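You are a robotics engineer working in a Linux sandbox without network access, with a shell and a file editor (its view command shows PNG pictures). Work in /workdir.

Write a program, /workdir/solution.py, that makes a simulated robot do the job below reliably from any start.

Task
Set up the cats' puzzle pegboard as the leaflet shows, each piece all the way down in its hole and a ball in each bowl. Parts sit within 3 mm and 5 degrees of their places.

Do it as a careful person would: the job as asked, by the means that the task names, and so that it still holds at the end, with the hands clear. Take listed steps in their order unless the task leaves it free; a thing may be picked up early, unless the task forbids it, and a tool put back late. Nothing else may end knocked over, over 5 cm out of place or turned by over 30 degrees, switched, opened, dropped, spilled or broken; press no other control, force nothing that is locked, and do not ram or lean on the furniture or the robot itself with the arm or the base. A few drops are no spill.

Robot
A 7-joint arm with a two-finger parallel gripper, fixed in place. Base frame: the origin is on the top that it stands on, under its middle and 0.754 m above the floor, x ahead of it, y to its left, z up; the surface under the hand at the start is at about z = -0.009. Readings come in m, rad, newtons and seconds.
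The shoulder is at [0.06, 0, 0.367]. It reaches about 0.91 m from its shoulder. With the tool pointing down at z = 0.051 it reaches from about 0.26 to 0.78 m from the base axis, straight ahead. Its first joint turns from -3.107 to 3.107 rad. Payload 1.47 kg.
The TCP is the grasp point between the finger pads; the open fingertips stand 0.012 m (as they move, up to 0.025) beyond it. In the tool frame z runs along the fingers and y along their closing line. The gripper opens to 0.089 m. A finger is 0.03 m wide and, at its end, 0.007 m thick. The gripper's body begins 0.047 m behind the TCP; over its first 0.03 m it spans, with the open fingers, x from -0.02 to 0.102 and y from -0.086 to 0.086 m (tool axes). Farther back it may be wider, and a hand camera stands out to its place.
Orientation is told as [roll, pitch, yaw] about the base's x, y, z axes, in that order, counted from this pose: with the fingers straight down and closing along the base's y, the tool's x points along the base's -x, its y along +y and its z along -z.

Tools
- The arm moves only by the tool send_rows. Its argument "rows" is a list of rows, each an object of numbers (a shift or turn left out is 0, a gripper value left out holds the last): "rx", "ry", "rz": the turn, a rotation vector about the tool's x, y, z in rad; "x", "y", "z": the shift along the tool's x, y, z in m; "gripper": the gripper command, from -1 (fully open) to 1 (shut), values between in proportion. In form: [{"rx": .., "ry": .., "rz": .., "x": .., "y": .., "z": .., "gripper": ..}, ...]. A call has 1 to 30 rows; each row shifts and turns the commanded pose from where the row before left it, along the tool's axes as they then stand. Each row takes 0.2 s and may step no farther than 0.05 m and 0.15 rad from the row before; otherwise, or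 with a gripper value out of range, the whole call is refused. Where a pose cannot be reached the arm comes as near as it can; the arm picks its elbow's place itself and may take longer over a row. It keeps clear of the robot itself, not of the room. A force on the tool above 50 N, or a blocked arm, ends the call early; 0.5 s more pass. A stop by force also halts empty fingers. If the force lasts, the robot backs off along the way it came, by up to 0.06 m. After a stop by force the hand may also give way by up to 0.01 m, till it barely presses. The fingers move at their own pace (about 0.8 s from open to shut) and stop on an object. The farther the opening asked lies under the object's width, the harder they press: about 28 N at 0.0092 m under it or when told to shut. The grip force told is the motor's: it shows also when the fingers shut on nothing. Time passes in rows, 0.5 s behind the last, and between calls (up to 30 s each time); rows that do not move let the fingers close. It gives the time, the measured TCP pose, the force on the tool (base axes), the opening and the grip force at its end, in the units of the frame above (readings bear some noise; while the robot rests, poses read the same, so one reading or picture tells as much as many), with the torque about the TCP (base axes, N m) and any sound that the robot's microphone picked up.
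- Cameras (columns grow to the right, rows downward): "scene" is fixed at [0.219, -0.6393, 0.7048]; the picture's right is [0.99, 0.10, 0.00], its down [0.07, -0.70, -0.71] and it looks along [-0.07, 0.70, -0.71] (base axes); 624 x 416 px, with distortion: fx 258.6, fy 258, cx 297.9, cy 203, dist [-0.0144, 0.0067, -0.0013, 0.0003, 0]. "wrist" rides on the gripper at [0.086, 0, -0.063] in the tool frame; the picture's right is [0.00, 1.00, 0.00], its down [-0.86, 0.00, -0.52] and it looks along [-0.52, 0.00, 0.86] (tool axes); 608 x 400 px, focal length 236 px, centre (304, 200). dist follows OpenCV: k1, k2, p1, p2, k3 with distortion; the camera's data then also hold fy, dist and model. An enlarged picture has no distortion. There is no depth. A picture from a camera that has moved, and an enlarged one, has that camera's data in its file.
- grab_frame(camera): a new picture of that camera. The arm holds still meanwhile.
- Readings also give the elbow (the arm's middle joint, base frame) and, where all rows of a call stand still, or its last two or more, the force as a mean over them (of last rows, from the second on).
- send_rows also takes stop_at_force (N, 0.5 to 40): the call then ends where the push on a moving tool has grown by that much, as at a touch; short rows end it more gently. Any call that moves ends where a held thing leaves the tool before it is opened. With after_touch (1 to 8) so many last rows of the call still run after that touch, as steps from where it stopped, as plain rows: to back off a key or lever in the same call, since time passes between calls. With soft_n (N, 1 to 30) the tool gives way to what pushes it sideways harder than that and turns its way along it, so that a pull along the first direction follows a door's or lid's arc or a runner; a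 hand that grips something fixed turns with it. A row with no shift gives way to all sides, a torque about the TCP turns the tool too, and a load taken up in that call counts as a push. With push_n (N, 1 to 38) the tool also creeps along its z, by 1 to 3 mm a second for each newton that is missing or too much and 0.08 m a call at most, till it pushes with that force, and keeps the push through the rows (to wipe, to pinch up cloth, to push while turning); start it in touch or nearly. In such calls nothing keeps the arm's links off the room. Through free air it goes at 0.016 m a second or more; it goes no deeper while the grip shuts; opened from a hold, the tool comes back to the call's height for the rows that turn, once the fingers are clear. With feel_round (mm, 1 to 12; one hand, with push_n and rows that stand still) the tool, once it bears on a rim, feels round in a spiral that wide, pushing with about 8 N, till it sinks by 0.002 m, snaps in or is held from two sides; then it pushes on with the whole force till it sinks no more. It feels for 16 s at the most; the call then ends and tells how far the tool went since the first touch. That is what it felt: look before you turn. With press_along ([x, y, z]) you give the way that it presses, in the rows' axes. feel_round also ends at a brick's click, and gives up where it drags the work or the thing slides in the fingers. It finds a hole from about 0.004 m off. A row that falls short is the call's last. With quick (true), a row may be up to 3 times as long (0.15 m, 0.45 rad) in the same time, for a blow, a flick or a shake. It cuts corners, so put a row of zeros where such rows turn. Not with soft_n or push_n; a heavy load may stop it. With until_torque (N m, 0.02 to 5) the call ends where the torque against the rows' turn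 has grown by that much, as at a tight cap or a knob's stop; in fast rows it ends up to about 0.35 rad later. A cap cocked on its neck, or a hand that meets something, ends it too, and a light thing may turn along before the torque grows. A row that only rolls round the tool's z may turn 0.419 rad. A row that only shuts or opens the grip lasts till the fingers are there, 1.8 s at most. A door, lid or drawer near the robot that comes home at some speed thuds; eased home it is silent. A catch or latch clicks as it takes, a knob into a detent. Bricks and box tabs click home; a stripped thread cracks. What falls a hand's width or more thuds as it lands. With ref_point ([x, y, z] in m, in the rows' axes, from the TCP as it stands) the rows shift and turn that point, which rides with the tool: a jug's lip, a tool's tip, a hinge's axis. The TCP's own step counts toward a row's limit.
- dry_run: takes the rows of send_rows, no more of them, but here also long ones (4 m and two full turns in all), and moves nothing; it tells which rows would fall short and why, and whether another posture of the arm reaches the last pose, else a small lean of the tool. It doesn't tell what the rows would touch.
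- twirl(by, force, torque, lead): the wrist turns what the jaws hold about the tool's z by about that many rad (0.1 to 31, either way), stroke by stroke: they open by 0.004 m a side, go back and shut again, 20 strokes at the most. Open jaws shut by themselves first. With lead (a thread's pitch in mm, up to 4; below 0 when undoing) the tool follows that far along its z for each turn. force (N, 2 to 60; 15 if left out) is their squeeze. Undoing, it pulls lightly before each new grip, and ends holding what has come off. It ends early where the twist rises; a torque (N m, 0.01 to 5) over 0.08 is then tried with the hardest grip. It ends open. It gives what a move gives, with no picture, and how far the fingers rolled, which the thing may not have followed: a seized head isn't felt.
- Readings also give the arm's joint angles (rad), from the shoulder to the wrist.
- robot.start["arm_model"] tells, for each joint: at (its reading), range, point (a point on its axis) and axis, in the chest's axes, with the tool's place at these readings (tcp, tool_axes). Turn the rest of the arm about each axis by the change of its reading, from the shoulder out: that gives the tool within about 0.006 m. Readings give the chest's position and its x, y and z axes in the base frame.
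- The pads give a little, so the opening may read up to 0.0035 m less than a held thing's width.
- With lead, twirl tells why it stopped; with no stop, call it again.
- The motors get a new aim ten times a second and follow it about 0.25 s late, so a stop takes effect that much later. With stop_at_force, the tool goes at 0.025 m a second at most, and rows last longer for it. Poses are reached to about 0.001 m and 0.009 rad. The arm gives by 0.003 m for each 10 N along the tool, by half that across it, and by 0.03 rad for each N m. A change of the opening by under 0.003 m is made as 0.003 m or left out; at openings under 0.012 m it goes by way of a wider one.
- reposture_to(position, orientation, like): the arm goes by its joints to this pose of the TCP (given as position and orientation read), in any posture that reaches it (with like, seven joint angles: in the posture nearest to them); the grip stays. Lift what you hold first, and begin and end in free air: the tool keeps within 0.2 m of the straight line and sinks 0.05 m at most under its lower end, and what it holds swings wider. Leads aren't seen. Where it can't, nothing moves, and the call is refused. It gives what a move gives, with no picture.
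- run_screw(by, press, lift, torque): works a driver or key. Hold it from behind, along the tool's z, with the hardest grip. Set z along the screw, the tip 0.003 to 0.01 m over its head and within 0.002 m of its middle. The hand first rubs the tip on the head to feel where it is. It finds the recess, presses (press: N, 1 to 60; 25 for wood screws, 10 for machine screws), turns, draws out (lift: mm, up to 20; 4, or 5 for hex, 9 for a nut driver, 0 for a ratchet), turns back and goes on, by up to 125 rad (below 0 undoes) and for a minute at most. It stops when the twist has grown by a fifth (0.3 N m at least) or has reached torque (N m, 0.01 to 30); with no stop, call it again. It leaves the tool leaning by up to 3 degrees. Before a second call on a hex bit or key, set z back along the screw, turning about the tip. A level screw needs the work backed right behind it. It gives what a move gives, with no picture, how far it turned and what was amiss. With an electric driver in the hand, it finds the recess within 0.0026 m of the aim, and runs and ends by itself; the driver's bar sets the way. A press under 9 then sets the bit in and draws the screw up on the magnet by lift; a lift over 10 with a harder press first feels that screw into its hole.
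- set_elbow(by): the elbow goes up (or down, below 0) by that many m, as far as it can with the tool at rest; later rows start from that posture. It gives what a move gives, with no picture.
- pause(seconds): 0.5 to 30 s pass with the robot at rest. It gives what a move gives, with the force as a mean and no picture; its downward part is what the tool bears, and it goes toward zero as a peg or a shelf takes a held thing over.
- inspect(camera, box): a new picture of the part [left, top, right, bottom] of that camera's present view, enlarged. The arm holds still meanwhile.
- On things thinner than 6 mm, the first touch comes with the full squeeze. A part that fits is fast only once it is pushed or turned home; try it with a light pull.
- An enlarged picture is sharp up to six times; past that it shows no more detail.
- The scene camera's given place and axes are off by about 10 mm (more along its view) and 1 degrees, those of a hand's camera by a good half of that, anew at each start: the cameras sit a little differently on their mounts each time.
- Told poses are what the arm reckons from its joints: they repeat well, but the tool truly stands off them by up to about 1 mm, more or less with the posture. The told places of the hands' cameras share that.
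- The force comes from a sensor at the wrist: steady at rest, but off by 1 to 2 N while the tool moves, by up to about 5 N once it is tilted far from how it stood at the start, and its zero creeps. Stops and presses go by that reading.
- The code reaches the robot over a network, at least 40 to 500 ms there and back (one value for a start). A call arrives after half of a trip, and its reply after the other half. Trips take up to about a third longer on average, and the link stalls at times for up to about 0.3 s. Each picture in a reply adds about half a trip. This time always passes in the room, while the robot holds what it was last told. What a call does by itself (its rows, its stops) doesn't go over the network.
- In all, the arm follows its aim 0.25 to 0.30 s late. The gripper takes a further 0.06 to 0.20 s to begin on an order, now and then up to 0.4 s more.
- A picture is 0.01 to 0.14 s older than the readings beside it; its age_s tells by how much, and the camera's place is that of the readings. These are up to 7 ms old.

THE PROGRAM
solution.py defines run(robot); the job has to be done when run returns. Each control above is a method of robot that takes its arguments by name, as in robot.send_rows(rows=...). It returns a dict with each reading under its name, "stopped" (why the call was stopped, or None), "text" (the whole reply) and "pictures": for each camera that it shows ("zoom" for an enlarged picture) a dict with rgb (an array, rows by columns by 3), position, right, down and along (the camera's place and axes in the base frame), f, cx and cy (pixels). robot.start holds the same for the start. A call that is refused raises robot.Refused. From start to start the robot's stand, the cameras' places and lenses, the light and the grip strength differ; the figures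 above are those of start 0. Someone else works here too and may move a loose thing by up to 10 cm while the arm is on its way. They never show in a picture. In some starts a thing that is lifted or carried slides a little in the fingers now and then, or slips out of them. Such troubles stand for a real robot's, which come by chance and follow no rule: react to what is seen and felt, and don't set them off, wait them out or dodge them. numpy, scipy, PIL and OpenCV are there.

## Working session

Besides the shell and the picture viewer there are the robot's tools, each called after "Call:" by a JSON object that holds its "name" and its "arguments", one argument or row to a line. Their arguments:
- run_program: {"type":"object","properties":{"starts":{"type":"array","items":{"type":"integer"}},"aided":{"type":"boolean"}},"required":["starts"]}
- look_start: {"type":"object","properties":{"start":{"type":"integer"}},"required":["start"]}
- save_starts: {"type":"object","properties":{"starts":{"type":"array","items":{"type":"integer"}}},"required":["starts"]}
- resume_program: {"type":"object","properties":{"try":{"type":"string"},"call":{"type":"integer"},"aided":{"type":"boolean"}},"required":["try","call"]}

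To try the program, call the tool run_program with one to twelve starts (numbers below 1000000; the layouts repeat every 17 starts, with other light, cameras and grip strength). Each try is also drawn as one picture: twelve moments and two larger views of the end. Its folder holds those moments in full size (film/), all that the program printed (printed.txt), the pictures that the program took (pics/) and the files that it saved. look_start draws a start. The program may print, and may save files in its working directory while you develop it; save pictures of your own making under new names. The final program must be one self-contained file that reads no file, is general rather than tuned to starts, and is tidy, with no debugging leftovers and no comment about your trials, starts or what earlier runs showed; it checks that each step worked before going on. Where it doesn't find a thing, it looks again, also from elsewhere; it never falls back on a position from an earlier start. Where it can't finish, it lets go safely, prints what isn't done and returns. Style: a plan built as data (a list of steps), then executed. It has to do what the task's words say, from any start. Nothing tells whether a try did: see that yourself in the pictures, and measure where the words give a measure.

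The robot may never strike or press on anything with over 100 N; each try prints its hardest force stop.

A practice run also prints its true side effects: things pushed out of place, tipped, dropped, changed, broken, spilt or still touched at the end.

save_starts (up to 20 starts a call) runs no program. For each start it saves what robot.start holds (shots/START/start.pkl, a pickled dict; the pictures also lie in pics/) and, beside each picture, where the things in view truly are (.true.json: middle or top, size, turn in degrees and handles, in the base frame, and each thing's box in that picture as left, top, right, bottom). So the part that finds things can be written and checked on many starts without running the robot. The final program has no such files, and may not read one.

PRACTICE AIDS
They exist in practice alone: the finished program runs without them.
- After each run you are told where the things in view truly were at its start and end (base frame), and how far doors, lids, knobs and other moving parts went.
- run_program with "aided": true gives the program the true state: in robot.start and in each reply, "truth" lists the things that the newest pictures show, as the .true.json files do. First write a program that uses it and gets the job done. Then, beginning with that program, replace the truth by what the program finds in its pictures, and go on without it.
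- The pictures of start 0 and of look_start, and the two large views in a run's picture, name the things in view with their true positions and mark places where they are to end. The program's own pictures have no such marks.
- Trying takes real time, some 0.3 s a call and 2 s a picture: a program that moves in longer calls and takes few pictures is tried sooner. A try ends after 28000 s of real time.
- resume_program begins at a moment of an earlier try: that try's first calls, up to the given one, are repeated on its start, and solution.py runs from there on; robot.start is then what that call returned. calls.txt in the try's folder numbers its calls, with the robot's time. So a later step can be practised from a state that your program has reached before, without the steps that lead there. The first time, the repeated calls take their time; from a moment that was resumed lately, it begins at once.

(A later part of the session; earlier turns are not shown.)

View /workdir/tmp/sheet0.png

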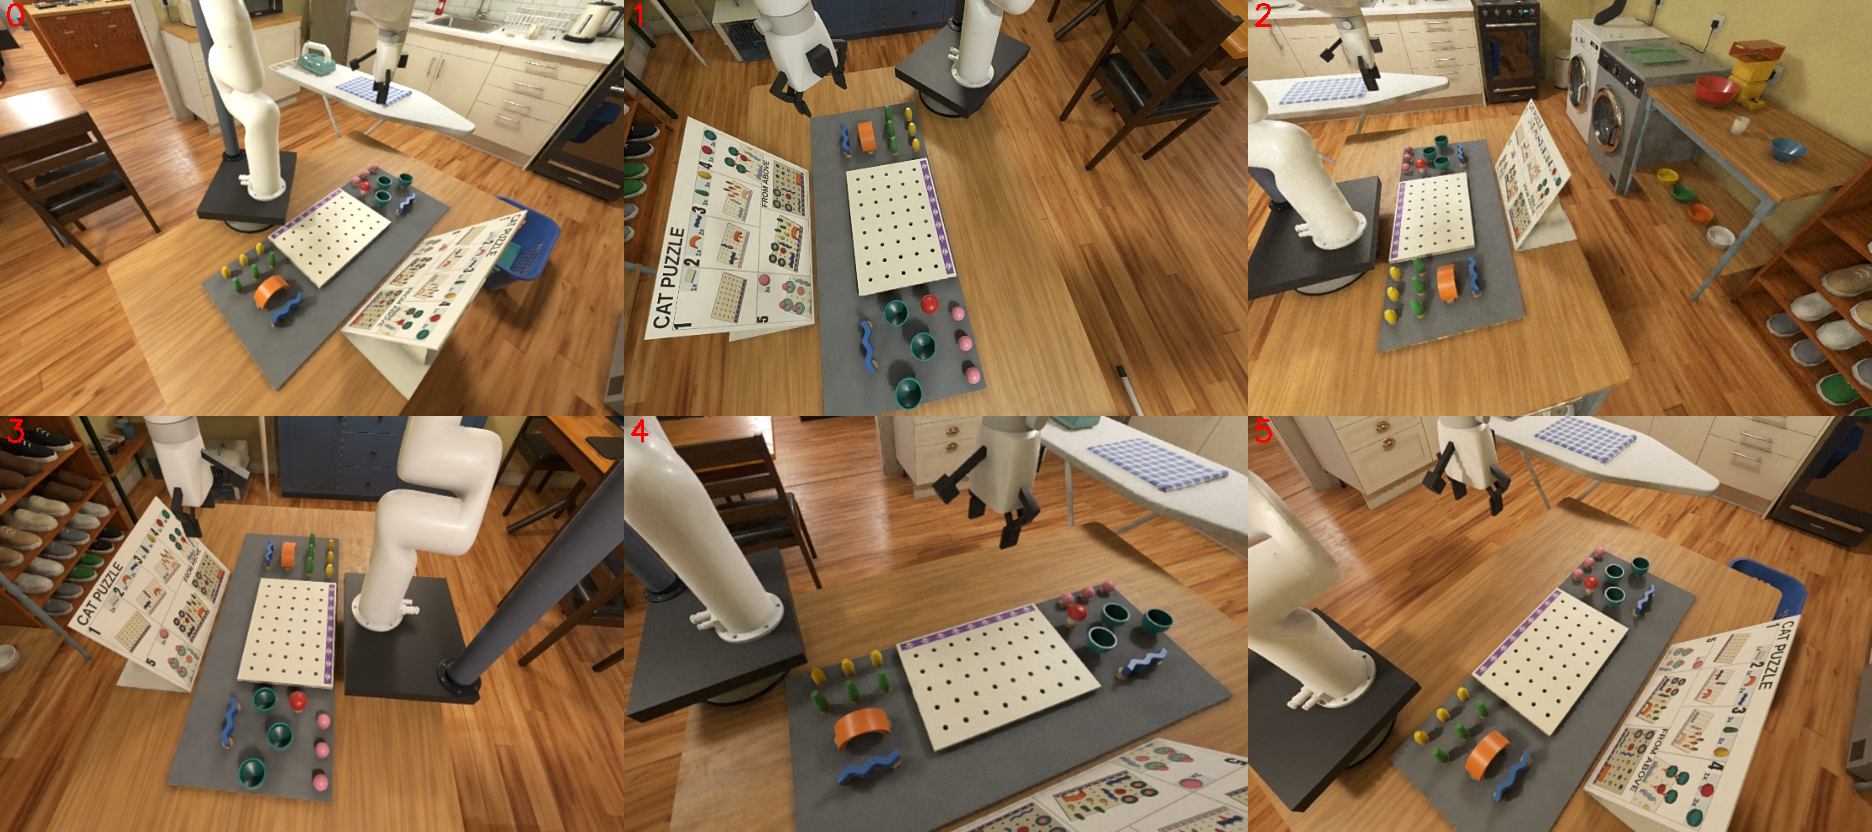

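View /workdir/tmp/sheet1.png

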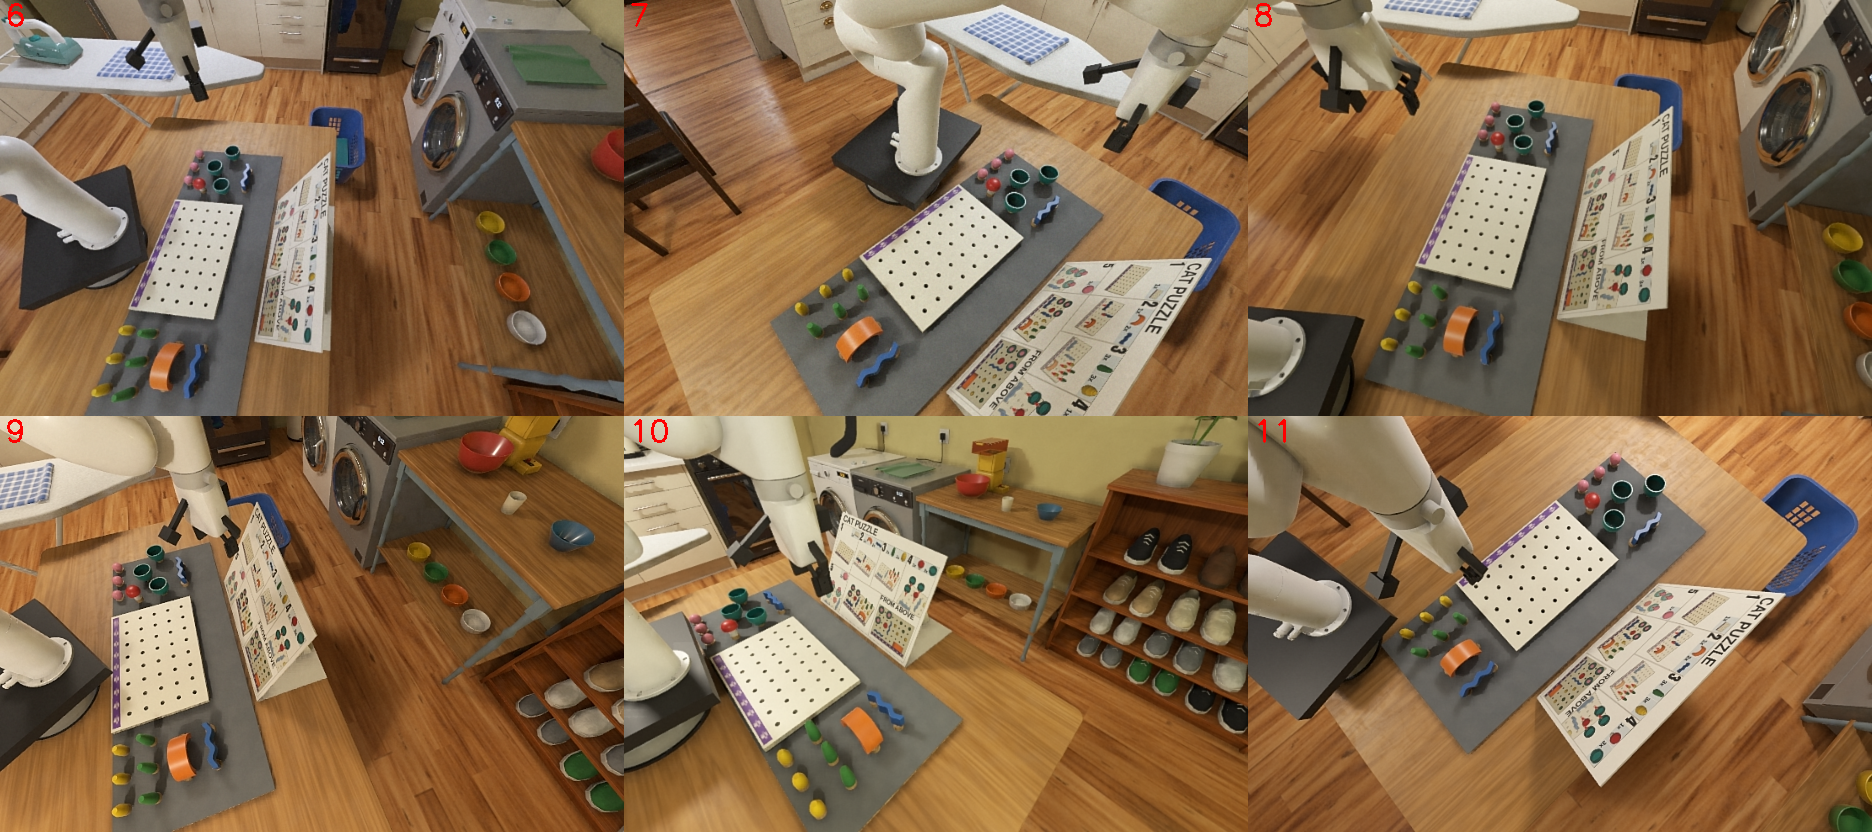

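View /workdir/tmp/sheet2.png

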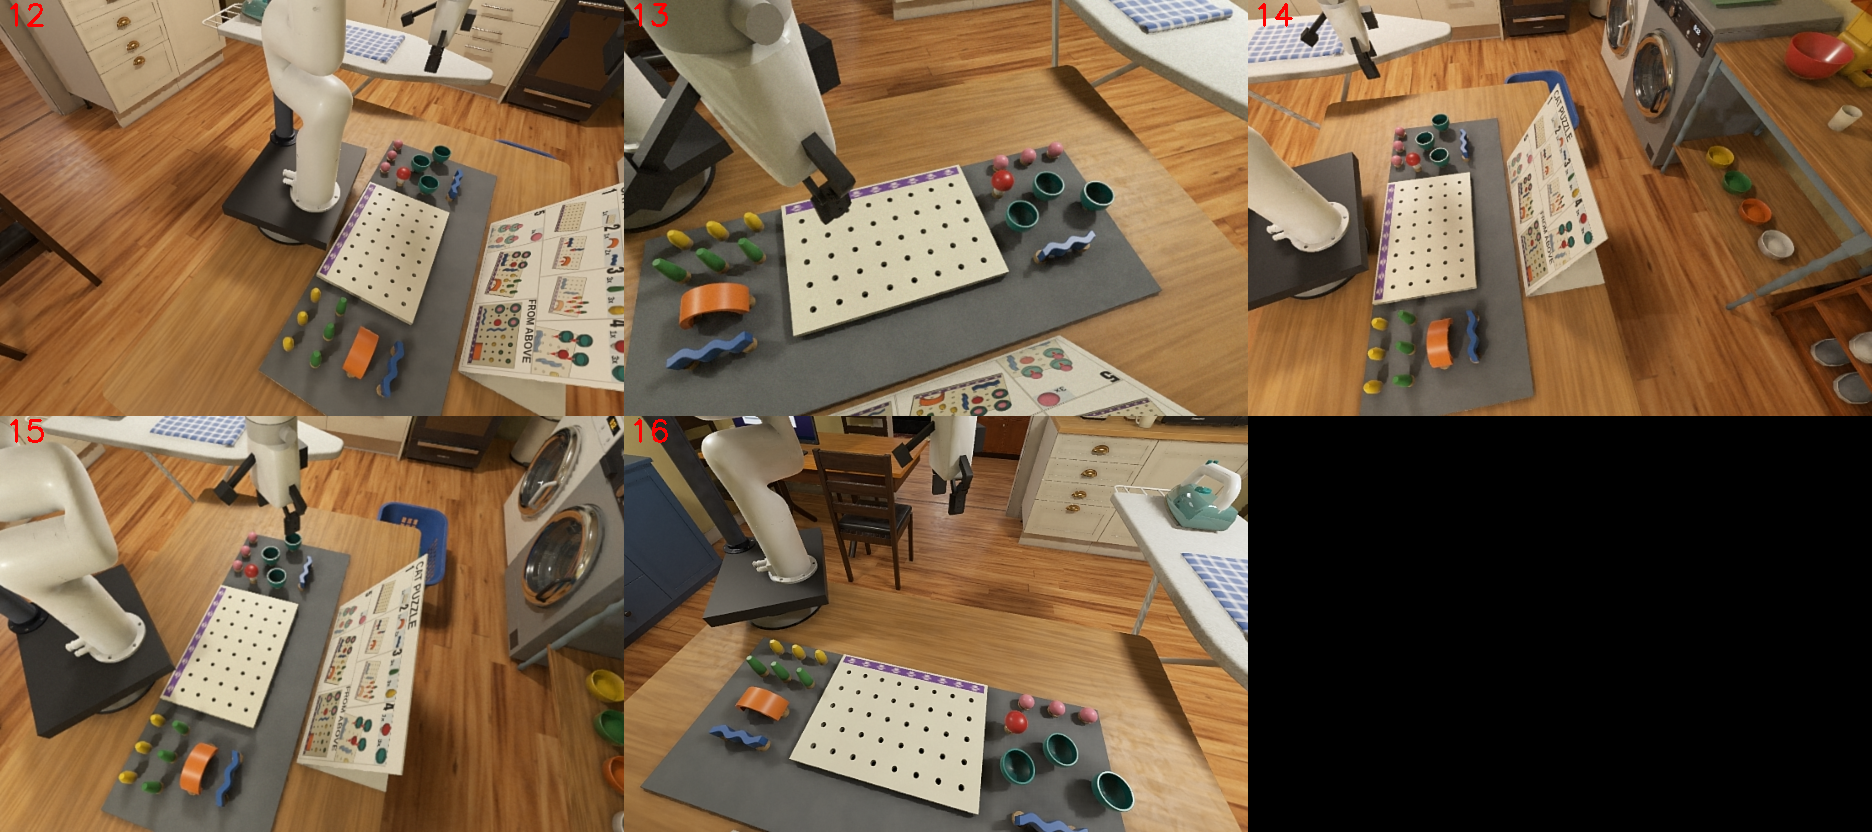

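```bash
cd /workdir; cat > tmp/kit.py <<'E'
import json,numpy as np,pickle
for s in range(17):
    t=json.load(open(f'shots/{s}/pics/000_scene.true.json'))['things']
    P=np.array([x['centre'][:2] for x in t])
    ex=P[1]-P[0]; ex/=np.linalg.norm(ex); ey=np.array([-ex[1],ex[0]])
    o=(P[0]+P[1])/2
    Q=(P-o)@np.array([ex,ey]).T
    if s in(0,):
        for x,q in zip(t,Q): print(x['name'],q.round(3))
    r=np.linalg.norm(P-[0.06,0],axis=1)
    d=pickle.load(open(f'shots/{s}/start.pkl','rb'))
    print(s,'shoulder in kit',((np.array([0.06,0])-o)@np.array([ex,ey]).T).round(3),'r',r.min().round(3),r.max().round(3),t[0]['foot_top_z'][0],d['chest position'],d['arm_model']['point'][0],d['joint angles'])
E
python3 tmp/kit.py
```

```text
wavy rib [-0.28 -0.  ]
wavy rib [ 0.28 -0.  ]
short cone [ 0.22 -0.2 ]
short cone [ 0.28 -0.2 ]
short cone [ 0.34 -0.2 ]
paw bowl [-0.228 -0.07 ]
paw bowl [-0.304 -0.115]
paw bowl [-0.38 -0.07]
arched tunnel [ 0.28  -0.066]
tall cone [ 0.22  -0.137]
tall cone [ 0.28  -0.137]
tall cone [ 0.34  -0.137]
toadstool peg [-0.225 -0.145]
rattle ball [-0.255 -0.205]
rattle ball [-0.317 -0.205]
rattle ball [-0.379 -0.205]
0 shoulder in kit [ 0.083 -0.331] r 0.189 0.532 -0.001 [-0.0002, 0.0, 0.367] [0.06, 0.0, 0.0] [0.757, -0.202, -0.166, 2.22, -0.037, 1.121, -2.531]
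1 shoulder in kit [ 0.388 -0.406] r 0.212 0.838 0.001 [0.0, -0.0, 0.3669] [0.06, 0.0, 0.0] [-1.799, -0.023, 0.007, 2.21, 0.0, 0.955, 1.347]
2 shoulder in kit [ 0.103 -0.321] r 0.169 0.544 0.005 [-0.0001, -0.0003, 0.3669] [0.06, 0.0, 0.0] [1.126, -0.168, 0.106, 2.217, 0.019, 1.091, -1.92]
3 shoulder in kit [ 0.005 -0.319] r 0.246 0.459 0.001 [-0.0001, -0.0001, 0.3672] [0.06, 0.0, 0.0] [1.33, -0.756, -1.093, 2.232, -0.67, 1.372, -2.609]
4 shoulder in kit [ 0.433 -0.328] r 0.158 0.854 0.001 [0.0001, -0.0001, 0.3669] [0.06, 0.0, 0.0] [0.297, 0.08, -0.597, 2.169, 0.058, 0.908, 2.808]
5 shoulder in kit [ 0.358 -0.383] r 0.184 0.802 0.005 [-0.0, 0.0001, 0.367] [0.06, 0.0, 0.0] [-1.703, -0.927, 1.19, 2.213, 0.845, 1.45, 2.285]
6 shoulder in kit [-0.015 -0.325] r 0.266 0.445 0.0 [-0.0002, -0.0001, 0.367] [0.06, 0.0, 0.0] [1.562, -0.667, -1.054, 2.225, -0.585, 1.332, -2.368]
7 shoulder in kit [-0.1   -0.315] r 0.19 0.494 0.002 [0.0002, -0.0, 0.3668] [0.06, 0.0, 0.0] [1.616, -0.613, -1.161, 2.251, -0.595, 1.227, -2.384]
8 shoulder in kit [ 0.407 -0.362] r 0.175 0.839 0.002 [0.0, -0.0001, 0.3669] [0.06, 0.0, 0.0] [-0.853, -0.141, 0.394, 2.15, 0.061, 1.124, 2.653]
9 shoulder in kit [-0.024 -0.329] r 0.263 0.448 0.008 [-0.0, 0.0, 0.3671] [0.06, 0.0, 0.0] [-0.457, 0.086, -0.009, 2.086, 0.002, 0.97, 2.676]
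10 shoulder in kit [-0.085 -0.309] r 0.199 0.478 0.0 [0.0, -0.0, 0.3671] [0.06, 0.0, 0.0] [-1.045, -0.358, 0.517, 2.482, 0.209, 0.986, 2.468]
11 shoulder in kit [ 0.424 -0.335] r 0.159 0.846 0.004 [0.0, -0.0001, 0.3671] [0.06, 0.0, 0.0] [-0.942, -0.384, 0.099, 2.52, 0.044, 1.004, 2.269]
12 shoulder in kit [ 0.013 -0.315] r 0.236 0.463 0.003 [-0.0, 0.0001, 0.3669] [0.06, 0.0, 0.0] [1.035, -0.136, 0.103, 2.248, 0.016, 1.028, -2.012]
13 shoulder in kit [ 0.363 -0.399] r 0.201 0.813 0.0 [0.0, 0.0, 0.3672] [0.06, 0.0, 0.0] [-1.426, -0.031, 0.026, 2.234, 0.002, 0.939, 1.744]
14 shoulder in kit [ 0.001 -0.316] r 0.248 0.454 0.001 [0.0002, -0.0001, 0.3669] [0.06, 0.0, 0.0] [0.869, -0.202, 0.122, 2.44, 0.031, 0.902, -2.171]
15 shoulder in kit [ 0.089 -0.343] r 0.194 0.542 0.002 [-0.0002, 0.0001, 0.367] [0.06, 0.0, 0.0] [-1.761, -0.939, 1.176, 2.196, 0.846, 1.478, 2.231]
16 shoulder in kit [ 0.387 -0.402] r 0.207 0.835 0.005 [-0.0002, -0.0, 0.3671] [0.06, 0.0, 0.0] [-0.991, -0.23, 0.592, 2.295, 0.148, 1.044, 2.655]
```

```bash
cd /workdir; mkdir -p dev; cat > dev/base.py <<'E'
import numpy as np, cv2, pickle, time
from scipy.spatial.transform import Rotation as Rot
R0=np.diag([-1.,1,-1])
def pose(r):
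    return np.array(r['position']), Rot.from_euler('xyz',r['orientation']).as_matrix()@R0
def Rz(a): return Rot.from_euler('z',a).as_matrix()
def Ry(a): return Rot.from_euler('y',a).as_matrix()
def Rx(a): return Rot.from_euler('x',a).as_matrix()
class Arm:
    def __init__(s,robot):
        s.r=robot; s.last=robot.start; s.p,s.R=pose(s.last); s.n=0
    def rows(s,p,R,step=0.04,g=None,p0=None,R0_=None):
        p0=s.p if p0 is None else p0; Ra=s.R if R0_ is None else R0_
        rv=Rot.from_matrix(Ra.T@R).as_rotvec(); d=np.array(p)-p0
        n=max(1,int(np.ceil(max(np.linalg.norm(d)/step,np.linalg.norm(rv)/0.14))))
        out=[]
        for i in range(n):
            Ri=Ra@Rot.from_rotvec(rv*i/n).as_matrix()
            t=Ri.T@d/n
            row=dict(zip(['x','y','z','rx','ry','rz'],map(float,[*t,*(rv/n)])))
            if g is not None: row['gripper']=g
            out.append(row)
        return out
    def go(s,p,R=None,step=0.04,g=None,**k):
        R=s.R if R is None else R
        rows=s.rows(p,R,step,g)
        for i in range(0,len(rows),30):
            s.last=s.r.send_rows(rows=rows[i:i+30],**k)
        s.p,s.R=pose(s.last)
        print('go',np.round(p,4),'err',np.round(s.p-p,4),np.round(Rot.from_matrix(R.T@s.R).as_rotvec(),4),s.last['stopped'],'q',s.last['joint angles'],'F',s.last['wrist_force'],list(s.last.get('pictures',{})))
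        return s.last
    def save(s,r,name):
        pickle.dump(r,open(name+'.pkl','wb'))
E
cat > dev/e1.py <<'E'
def run(robot):
    a=Arm(robot)
    print([m for m in dir(robot) if not m.startswith('_')])
    r=a.go([0.40,0,0.33],Ry(-0.35)@R0); print(r['text']); print(r.keys())
    r=robot.grab_frame(camera='wrist'); print(r['text']); a.save(r,'a0')
    r=robot.inspect(camera='wrist',box=[154,60,454,280]); print(r['text'],r['pictures']['zoom']['rgb'].shape); a.save(r,'a1')
    r=a.go([0.44,-0.11,0.17],Ry(-0.4)@R0)
    r=robot.grab_frame(camera='wrist'); a.save(r,'b0')
    r=robot.inspect(camera='wrist',box=[204,100,404,300]); print(r['text'],r['pictures']['zoom']['rgb'].shape); a.save(r,'b1')
    r=robot.inspect(camera='wrist',box=[0,0,608,400]); print(r['text'],r['pictures']['zoom']['rgb'].shape); a.save(r,'b2')
    r=a.go([0.35,0.0,0.2],R0)
    r=robot.grab_frame(camera='wrist'); a.save(r,'c0')
    r=robot.inspect(camera='scene',box=[200,265,340,385]); print(r['text'],r['pictures']['zoom']['rgb'].shape); a.save(r,'c1')
    r=robot.inspect(camera='scene',box=[250,110,345,170]); print(r['text'],r['pictures']['zoom']['rgb'].shape); a.save(r,'c2')
    print(r.get('truth'))
E
cat dev/base.py dev/e1.py > solution.py
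```

```text
(no output)
```

Call:
{"name": "run_program", "arguments": {
  "starts": [3],
  "aided": true
}}

```text
start 3: the program ran to its end; ended at 10 s after 11 calls; force stops 0; side effects: none; picture: runs/003_start3/film.png
truly, at the start (base frame, m): wavy rib middle [0.383, 0.281, 0.021], turned -91.0 degrees; wavy rib middle [0.376, -0.279, 0.021], turned -91.0 degrees; short cone middle [0.177, -0.216, 0.023], turned -91.0 degrees; short cone middle [0.176, -0.276, 0.023], turned -91.0 degrees; short cone middle [0.175, -0.336, 0.023], turned -91.0 degrees; paw bowl middle [0.312, 0.23, 0.024], turned -91.0 degrees; paw bowl middle [0.268, 0.307, 0.024], turned -91.0 degrees; paw bowl middle [0.314, 0.382, 0.024], turned -91.0 degrees; arched tunnel middle [0.311, -0.278, 0.031], turned -91.0 degrees; tall cone middle [0.24, -0.217, 0.035], turned -91.0 degrees; tall cone middle [0.239, -0.277, 0.035], turned -91.0 degrees; tall cone middle [0.238, -0.337, 0.035], turned -91.0 degrees; toadstool peg middle [0.237, 0.228, 0.031], turned -91.0 degrees; rattle ball middle [0.178, 0.259, 0.017], turned -91.0 degrees; rattle ball middle [0.179, 0.321, 0.017], turned -91.0 degrees; rattle ball middle [0.179, 0.383, 0.017], turned -91.0 degrees
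truly, at the end (base frame, m): wavy rib middle [0.383, 0.281, 0.021], turned -91.0 degrees; wavy rib middle [0.376, -0.279, 0.021], turned -91.0 degrees; short cone middle [0.177, -0.216, 0.023], turned -91.0 degrees; short cone middle [0.176, -0.276, 0.023], turned -91.0 degrees; short cone middle [0.175, -0.336, 0.023], turned -91.0 degrees; paw bowl middle [0.312, 0.23, 0.024], turned -91.0 degrees; paw bowl middle [0.268, 0.307, 0.024], turned -91.0 degrees; paw bowl middle [0.314, 0.382, 0.024], turned -91.0 degrees; arched tunnel middle [0.311, -0.278, 0.031], turned -91.0 degrees; tall cone middle [0.24, -0.217, 0.035], turned -91.0 degrees; tall cone middle [0.239, -0.277, 0.035], turned -91.0 degrees; tall cone middle [0.238, -0.337, 0.035], turned -91.0 degrees; toadstool peg middle [0.237, 0.228, 0.031], turned -91.0 degrees; rattle ball middle [0.178, 0.259, 0.017], turned -91.0 degrees; rattle ball middle [0.179, 0.321, 0.017], turned -91.0 degrees; rattle ball middle [0.179, 0.383, 0.017], turned -91.0 degrees
04] [ 0.007 -0.009  0.004] None q [1.115, -0.918, -1.166, 2.766, -0.969, 1.101, -2.403] F [-0.2, 0.3, -0.1] []
3.40 times; it has an f, cx and cy of its own (414, 624, 3)
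6.56 times; it has an f, cx and cy of its own (414, 624, 3)
[{'name': 'wavy rib', 'centre': [0.383, 0.281, 0.021], 'size': [0.1, 0.02, 0.04], 'yaw': -91.0, 'tilt': 0, 'foot_top_z': [0.001, 0.041]}, {'name': 'wavy rib', 'centre': [0.376, -0.279, 0.021], 'size': [0.1, 0.02, 0.04], 'yaw': -91.0, 'tilt': 0, 'foot_top_z': [0.001, 0.041]}, {'name': 'short cone', 'centre': [0.177, -0.216, 0.023], 'size': [0.022, 0.022, 0.044], 'yaw': -91.0, 'tilt': 0, 'foot_top_z': [0.001, 0.045]}, {'name': 'short cone', 'centre': [0.176, -0.276, 0.023], 'size': [0.022, 0.022, 0.044], 'yaw': -91.0, 'tilt': 0, 'foot_top_z': [0.001, 0.045]}, {'name': 'short cone', 'centre': [0.175, -0.336, 0.023], 'size': [0.022, 0.022, 0.044], 'yaw': -91.0, 'tilt': 0, 'foot_top_z': [0.001, 0.045]}, {'name': 'paw bowl', 'centre': [0.312, 0.23, 0.024], 'size': [0.054, 0.054, 0.046], 'yaw': -91.0, 'tilt': 0, 'foot_top_z': [0.001, 0.047]}, {'name': 'paw bowl', 'centre': [0.268, 0.307, 0.024], 'size': [0.054, 0.054, 0.046], 'yaw': -91.0, 'tilt': 0, 'foot_top_z': [0.001, 0.047]}, {'name': 'paw bowl', 'centre': [0.314, 0.382, 0.024], 'size': [0.054, 0.054, 0.046], 'yaw': -91.0, 'tilt': 0, 'foot_top_z': [0.001, 0.047]}, {'name': 'arched tunnel', 'centre': [0.311, -0.278, 0.031], 'size': [0.092, 0.04, 0.06], 'yaw': -91.0, 'tilt': 0, 'foot_top_z': [0.001, 0.061]}, {'name': 'tall cone', 'centre': [0.24, -0.217, 0.035], 'size': [0.022, 0.022, 0.068], 'yaw': -91.0, 'tilt': 0, 'foot_top_z': [0.001, 0.069]}, {'name': 'tall cone', 'centre': [0.239, -0.277, 0.035], 'size': [0.022, 0.022, 0.068], 'yaw': -91.0, 'tilt': 0, 'foot_top_z': [0.001, 0.069]}, {'name': 'tall cone', 'centre': [0.238, -0.337, 0.035], 'size': [0.022, 0.022, 0.068], 'yaw': -91.0, 'tilt': 0, 'foot_top_z': [0.001, 0.069]}, {'name': 'toadstool peg', 'centre': [0.237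, 0.228, 0.031], 'size': [0.04, 0.04, 0.06], 'yaw': -91.0, 'tilt': 0, 'foot_top_z': [0.001, 0.061]}, {'name': 'rattle ball', 'centre': [0.178, 0.259, 0.017], 'size': [0.03, 0.03, 0.03], 'yaw': -91.0, 'tilt': 0, 'foot_top_z': [0.002, 0.032]}, {'name': 'rattle ball', 'centre': [0.179, 0.321, 0.017], 'size': [0.03, 0.03, 0.03], 'yaw': -91.0, 'tilt': 0, 'foot_top_z': [0.002, 0.032]}, {'name': 'rattle ball', 'centre': [0.179, 0.383, 0.017], 'size': [0.03, 0.03, 0.03], 'yaw': -91.0, 'tilt': 0, 'foot_top_z': [0.002, 0.032]}]
```

```bash
cd /workdir/runs/003_start3; ls . pics; cut -c1-400 printed.txt; cut -c1-200 calls.txt
```

```text
.:
a0.pkl
a1.pkl
b0.pkl
b1.pkl
b2.pkl
c0.pkl
c1.pkl
c2.pkl
calls.txt
film
film.png
pics
printed.txt
solution.py

pics:
000_scene.json
000_scene.png
000_wrist.json
000_wrist.png
002_wrist.json
002_wrist.png
003_zoom.json
003_zoom.png
005_wrist.json
005_wrist.png
006_zoom.json
006_zoom.png
008_zoom.json
008_zoom.png
010_wrist.json
010_wrist.png
011_zoom.json
011_zoom.png
012_zoom.json
012_zoom.png
['Refused', 'start']
go [0.4  0.   0.33] err [-0.0008  0.0003  0.0001] [ 0.004 -0.003  0.   ] None q [0.967, -1.082, -0.794, 2.697, -0.927, 1.14, -2.423] F [0.7, 0.3, -0.6] []
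time_s: 1.4
position: [0.3992, 0.0003, 0.3301]
orientation: [-0.004, -0.353, 0.0]
wrist_force: [0.7, 0.3, -0.6]
wrist_torque: [-0.03, 0.07, -0.01]
finger_gap: 0.0887
finger_force: 0.1
joint angles: [0.967, -1.082, -0.794, 2.697, -0.927, 1.14, -2.423]
elbow: [-0.0458, -0.22, 0.5369]
joints allow a turn about the tool's z of: [6.283, -0.698]
chest position: [-0.0001, -0.0001, 0.3672]
chest axes: [[1.0, 0.0, 0.0], [0.0, 1.0, 0.0], [0.0, 0.0, 1.0]]
dict_keys(['stopped', 'text', 'time_s', 'position', 'orientation', 'wrist_force', 'wrist_torque', 'finger_gap', 'finger_force', 'joint angles', 'elbow', "joints allow a turn about the tool's z of", 'chest position', 'chest axes', 'truth', 'pictures'])
taken
1.82 times; it has an f, cx and cy of its own (400, 608, 3)
go [ 0.44 -0.11  0.17] err [ 0.0003  0.0002 -0.0009] [-0.0058  0.006  -0.0018] None q [1.059, -0.967, -1.602, 2.663, -1.567, 0.693, -2.468] F [1.1, -0.1, -1.2] []
2.00 times; it has an f, cx and cy of its own (400, 608, 3)
1.00 times; it has an f, cx and cy of its own (400, 608, 3)
go [0.35 0.   0.2 ] err [ 0.0003 -0.0003  0.0004] [ 0.007 -0.009  0.004] None q [1.115, -0.918, -1.166, 2.766, -0.969, 1.101, -2.403] F [-0.2, 0.3, -0.1] []
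3.40 times; it has an f, cx and cy of its own (414, 624, 3)
6.56 times; it has an f, cx and cy of its own (414, 624, 3)
[{'name': 'wavy rib', 'centre': [0.383, 0.281, 0.021], 'size': [0.1, 0.02, 0.04], 'yaw': -91.0, 'tilt': 0, 'foot_top_z': [0.001, 0.041]}, {'name': 'wavy rib', 'centre': [0.376, -0.279, 0.021], 'size': [0.1, 0.02, 0.04], 'yaw': -91.0, 'tilt': 0, 'foot_top_z': [0.001, 0.041]}, {'name': 'short cone', 'centre': [0.177, -0.216, 0.023], 'size': [0.022, 0.022, 0.044], 'yaw': -91.0, 'tilt': 0, 'foot_top_z
1 1.4 s send_rows
2 1.7 s grab_frame
3 2.3 s inspect
4 4.4 s send_rows
5 4.9 s grab_frame
6 5.5 s inspect
7 6.1 s inspect
8 7.9 s send_rows
9 8.3 s grab_frame
10 8.8 s inspect
11 9.4 s inspect
```

```bash
cd /workdir; cat > tmp/mont.py <<'E'
import sys,cv2,numpy as np
out=sys.argv[1]; n=int(sys.argv[2]); sc=float(sys.argv[3]); fs=sys.argv[4:]
ims=[cv2.imread(f) for f in fs]
H=max(i.shape[0] for i in ims);W=max(i.shape[1] for i in ims)
L=[]
for f,i in zip(fs,ims):
    b=np.zeros((H,W,3),np.uint8); b[:i.shape[0],:i.shape[1]]=i
    b=cv2.resize(b,None,fx=sc,fy=sc,interpolation=cv2.INTER_AREA if sc<1 else cv2.INTER_CUBIC)
    cv2.putText(b,f.split('/')[-1][:-4],(3,13),0,0.45,(0,0,255),1); L.append(b)
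while len(L)%n: L.append(L[0]*0)
cv2.imwrite(out,np.vstack([np.hstack(L[i:i+n]) for i in range(0,len(L),n)]))
E
P=runs/003_start3/pics; python3 tmp/mont.py tmp/m.png 3 1 $P/002_wrist.png $P/003_zoom.png $P/005_wrist.png $P/010_wrist.png $P/011_zoom.png $P/012_zoom.png; cat $P/003_zoom.json $P/002_wrist.json
```

```text
{"position": [0.2962, -0.0014, 0.3593], "right": [0.0011, 1.0, -0.0039], "down": [0.6277, 0.0024, 0.7784], "along": [0.7784, -0.0033, -0.6277], "f": 429.7, "cx": 304.0, "cy": 254.5, "age_s": 0.018}{"position": [0.2961, -0.0013, 0.3592], "right": [0.001, 1.0, -0.004], "down": [0.6271, 0.0025, 0.7789], "along": [0.7789, -0.0032, -0.6271], "f": 236.4, "cx": 304.0, "cy": 200.0, "age_s": 0.015}
```

View /workdir/tmp/m.png

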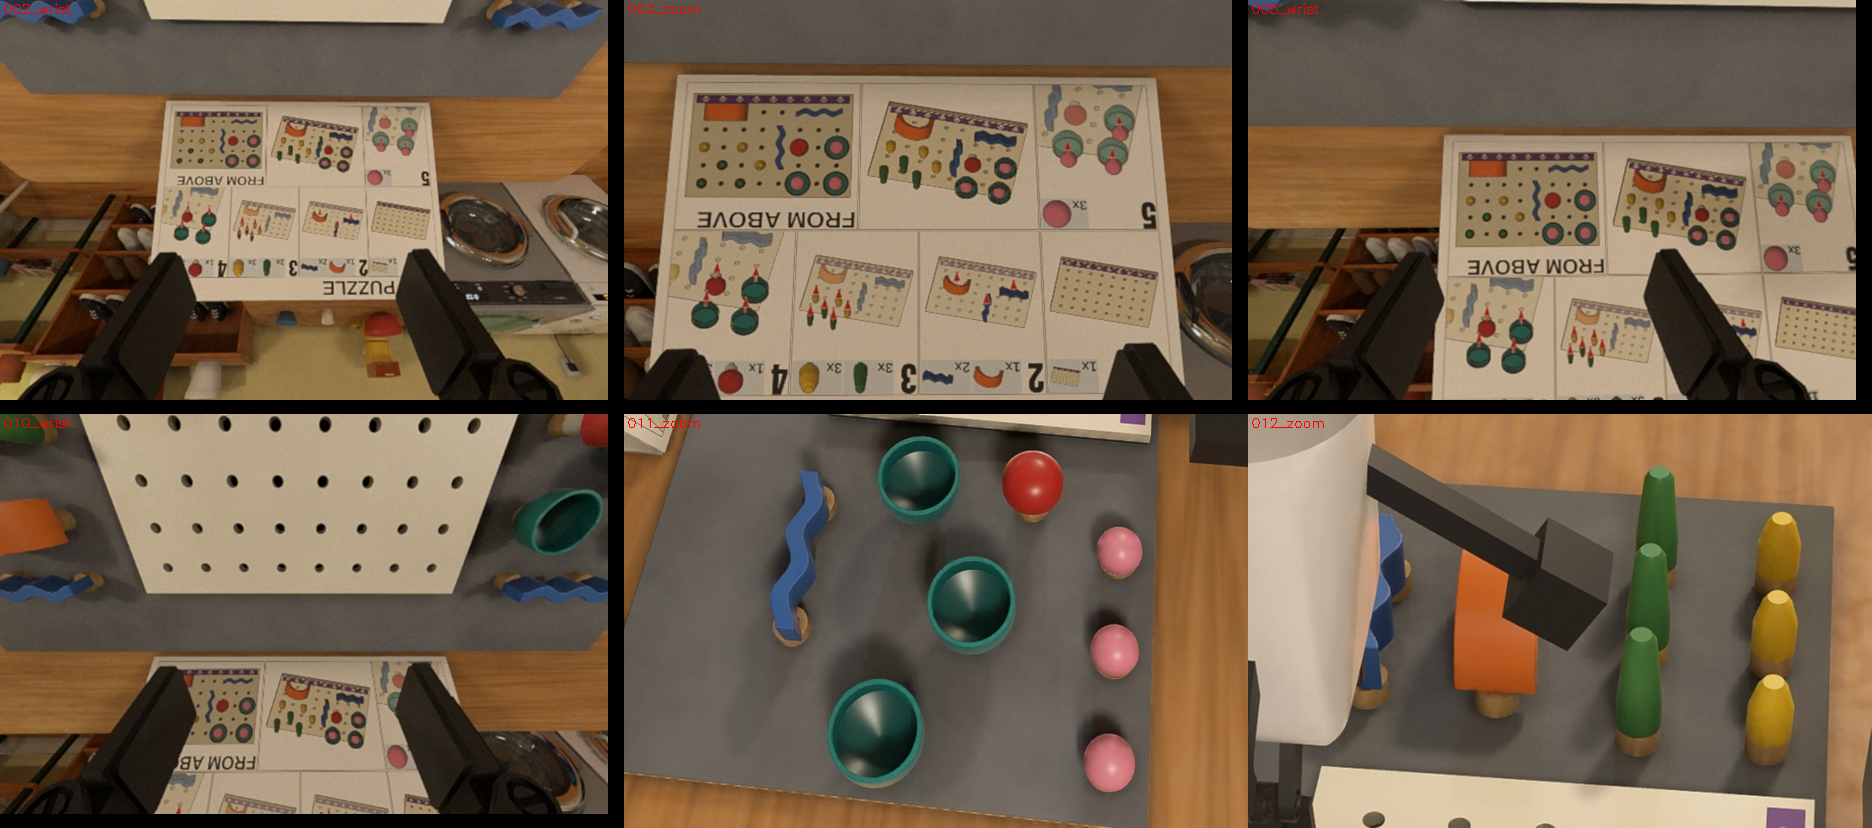

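```bash
cd /workdir; cat >> dev/base.py <<'E'
def proj(c,P):
    P=np.atleast_2d(P)-c['position']; x=P@c['right']; y=P@c['down']; z=P@c['along']
    return np.c_[c['cx']+c['f']*x/z, c['cy']+c.get('fy',c['f'])*y/z]
def zoom(robot,cam,c,P,rad):
    u,v=proj(c,P)[0]; d=(np.array(P)-c['position'])@c['along']; h=c['f']*rad/d
    H,W=c['rgb'].shape[:2]
    box=[int(max(0,u-1.5*h)),int(max(0,v-h)),int(min(W,u+1.5*h)),int(min(H,v+h))]
    try: return robot.inspect(camera=cam,box=box)
    except robot.Refused as e: print('refused',box,e)
def kitframe(t):
    P=np.array([x['centre'] for x in t if x['name']=='wavy rib'])
    ex=P[1]-P[0]; ex/=np.linalg.norm(ex); ey=np.array([-ex[1],ex[0],0]); o=P.mean(0)-[0,0,0.02]
    return o,np.array([ex,ey,[0,0,1]]).T
E
cat > dev/e2.py <<'E'
def run(robot):
    a=Arm(robot); c=robot.start['pictures']['scene']
    o,K=kitframe(robot.start['truth'])
    zoom(robot,'scene',c,[0.08,-0.1,0.05],0.17)
    zoom(robot,'scene',c,a.p+[0,0,0.07],0.13)
    zoom(robot,'scene',c,o+K@[0.11,0.2,0.05],0.07)
E
cat dev/base.py dev/e2.py > solution.py
```

```text
(no output)
```

Call:
{"name": "run_program", "arguments": {
  "starts": [4,5,0],
  "aided": true
}}

```text
start 4: the program ran to its end; ended at 0 s after 3 calls; force stops 0; side effects: none; picture: runs/004_start4/film.png
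truly, at the start (base frame, m): wavy rib middle [0.742, -0.389, 0.021], turned 175.0 degrees; wavy rib middle [0.184, -0.34, 0.021], turned 175.0 degrees; short cone middle [0.262, -0.146, 0.023], turned 175.0 degrees; short cone middle [0.202, -0.14, 0.023], turned 175.0 degrees; short cone middle [0.142, -0.135, 0.023], turned 175.0 degrees; paw bowl middle [0.696, -0.314, 0.024], turned 175.0 degrees; paw bowl middle [0.776, -0.276, 0.024], turned 175.0 degrees; paw bowl middle [0.848, -0.328, 0.024], turned 175.0 degrees; arched tunnel middle [0.19, -0.275, 0.031], turned 175.0 degrees; tall cone middle [0.256, -0.208, 0.035], turned 175.0 degrees; tall cone middle [0.196, -0.203, 0.035], turned 175.0 degrees; tall cone middle [0.136, -0.198, 0.035], turned 175.0 degrees; toadstool peg middle [0.7, -0.239, 0.031], turned 175.0 degrees; rattle ball middle [0.735, -0.182, 0.017], turned 175.0 degrees; rattle ball middle [0.797, -0.188, 0.017], turned 175.0 degrees; rattle ball middle [0.859, -0.193, 0.017], turned 175.0 degrees
truly, at the end (base frame, m): wavy rib middle [0.742, -0.389, 0.021], turned 175.0 degrees; wavy rib middle [0.184, -0.34, 0.021], turned 175.0 degrees; short cone middle [0.262, -0.146, 0.023], turned 175.0 degrees; short cone middle [0.202, -0.14, 0.023], turned 175.0 degrees; short cone middle [0.142, -0.135, 0.023], turned 175.0 degrees; paw bowl middle [0.696, -0.314, 0.024], turned 175.0 degrees; paw bowl middle [0.776, -0.276, 0.024], turned 175.0 degrees; paw bowl middle [0.848, -0.328, 0.024], turned 175.0 degrees; arched tunnel middle [0.19, -0.275, 0.031], turned 175.0 degrees; tall cone middle [0.256, -0.208, 0.035], turned 175.0 degrees; tall cone middle [0.196, -0.203, 0.035], turned 175.0 degrees; tall cone middle [0.136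, -0.198, 0.035], turned 175.0 degrees; toadstool peg middle [0.7, -0.239, 0.031], turned 175.0 degrees; rattle ball middle [0.735, -0.182, 0.017], turned 175.0 degrees; rattle ball middle [0.797, -0.188, 0.017], turned 175.0 degrees; rattle ball middle [0.859, -0.193, 0.017], turned 175.0 degrees

start 5: the program ran to its end; ended at 0 s after 3 calls; force stops 0; side effects: none; picture: runs/004_start5/film.png
truly, at the start (base frame, m): wavy rib middle [0.669, -0.428, 0.025], turned 176.0 degrees; wavy rib middle [0.111, -0.388, 0.025], turned 176.0 degrees; short cone middle [0.184, -0.193, 0.027], turned 176.0 degrees; short cone middle [0.125, -0.189, 0.027], turned 176.0 degrees; short cone middle [0.065, -0.184, 0.027], turned 176.0 degrees; paw bowl middle [0.622, -0.354, 0.028], turned 176.0 degrees; paw bowl middle [0.701, -0.315, 0.028], turned 176.0 degrees; paw bowl middle [0.774, -0.365, 0.028], turned 176.0 degrees; arched tunnel middle [0.115, -0.323, 0.035], turned 176.0 degrees; tall cone middle [0.18, -0.256, 0.039], turned 176.0 degrees; tall cone middle [0.12, -0.252, 0.039], turned 176.0 degrees; tall cone middle [0.06, -0.247, 0.039], turned 176.0 degrees; toadstool peg middle [0.624, -0.279, 0.035], turned 176.0 degrees; rattle ball middle [0.659, -0.221, 0.021], turned 176.0 degrees; rattle ball middle [0.72, -0.226, 0.021], turned 176.0 degrees; rattle ball middle [0.782, -0.23, 0.021], turned 176.0 degrees
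truly, at the end (base frame, m): wavy rib middle [0.669, -0.428, 0.025], turned 176.0 degrees; wavy rib middle [0.111, -0.388, 0.025], turned 176.0 degrees; short cone middle [0.184, -0.193, 0.027], turned 176.0 degrees; short cone middle [0.125, -0.189, 0.027], turned 176.0 degrees; short cone middle [0.065, -0.184, 0.027], turned 176.0 degrees; paw bowl middle [0.622, -0.354, 0.028], turned 176.0 degrees; paw bowl middle [0.701, -0.315, 0.028], turned 176.0 degrees; paw bowl middle [0.774, -0.365, 0.028], turned 176.0 degrees; arched tunnel middle [0.115, -0.323, 0.035], turned 176.0 degrees; tall cone middle [0.18, -0.256, 0.039], turned 176.0 degrees; tall cone middle [0.12, -0.252, 0.039], turned 176.0 degrees; tall cone middle [0.06, -0.247, 0.039], turned 176.0 degrees; toadstool peg middle [0.624, -0.279, 0.035], turned 176.0 degrees; rattle ball middle [0.659, -0.221, 0.021], turned 176.0 degrees; rattle ball middle [0.72, -0.226, 0.021], turned 176.0 degrees; rattle ball middle [0.782, -0.23, 0.021], turned 176.0 degrees

start 0: the program ran to its end; ended at 2 s after 3 calls; force stops 0; side effects: none; picture: runs/004_start0/film.png
truly, at the start (base frame, m): wavy rib middle [0.549, 0.052, 0.019], turned -132.0 degrees; wavy rib middle [0.176, -0.367, 0.019], turned -132.0 degrees; short cone middle [0.067, -0.189, 0.021], turned -132.0 degrees; short cone middle [0.027, -0.234, 0.021], turned -132.0 degrees; short cone middle [-0.013, -0.278, 0.021], turned -132.0 degrees; paw bowl middle [0.462, 0.059, 0.022], turned -132.0 degrees; paw bowl middle [0.479, 0.146, 0.022], turned -132.0 degrees; paw bowl middle [0.563, 0.173, 0.022], turned -132.0 degrees; arched tunnel middle [0.127, -0.323, 0.029], turned -132.0 degrees; tall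 cone middle [0.114, -0.231, 0.033], turned -132.0 degrees; tall cone middle [0.074, -0.275, 0.033], turned -132.0 degrees; tall cone middle [0.034, -0.32, 0.033], turned -132.0 degrees; toadstool peg middle [0.404, 0.107, 0.029], turned -132.0 degrees; rattle ball middle [0.379, 0.169, 0.016], turned -132.0 degrees; rattle ball middle [0.42, 0.216, 0.016], turned -132.0 degrees; rattle ball middle [0.461, 0.262, 0.016], turned -132.0 degrees
truly, at the end (base frame, m): wavy rib middle [0.549, 0.052, 0.019], turned -132.0 degrees; wavy rib middle [0.176, -0.367, 0.019], turned -132.0 degrees; short cone middle [0.067, -0.189, 0.021], turned -132.0 degrees; short cone middle [0.027, -0.234, 0.021], turned -132.0 degrees; short cone middle [-0.013, -0.278, 0.021], turned -132.0 degrees; paw bowl middle [0.462, 0.059, 0.022], turned -132.0 degrees; paw bowl middle [0.479, 0.146, 0.022], turned -132.0 degrees; paw bowl middle [0.563, 0.173, 0.022], turned -132.0 degrees; arched tunnel middle [0.127, -0.323, 0.029], turned -132.0 degrees; tall cone middle [0.114, -0.231, 0.033], turned -132.0 degrees; tall cone middle [0.074, -0.275, 0.033], turned -132.0 degrees; tall cone middle [0.034, -0.32, 0.033], turned -132.0 degrees; toadstool peg middle [0.404, 0.107, 0.029], turned -132.0 degrees; rattle ball middle [0.379, 0.169, 0.016], turned -132.0 degrees; rattle ball middle [0.42, 0.216, 0.016], turned -132.0 degrees; rattle ball middle [0.461, 0.262, 0.016], turned -132.0 degrees
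```

```bash
cd /workdir; python3 tmp/mont.py tmp/m.png 3 1 runs/004_start{4,5,0}/pics/*zoom.png
```

```text
(no output)
```

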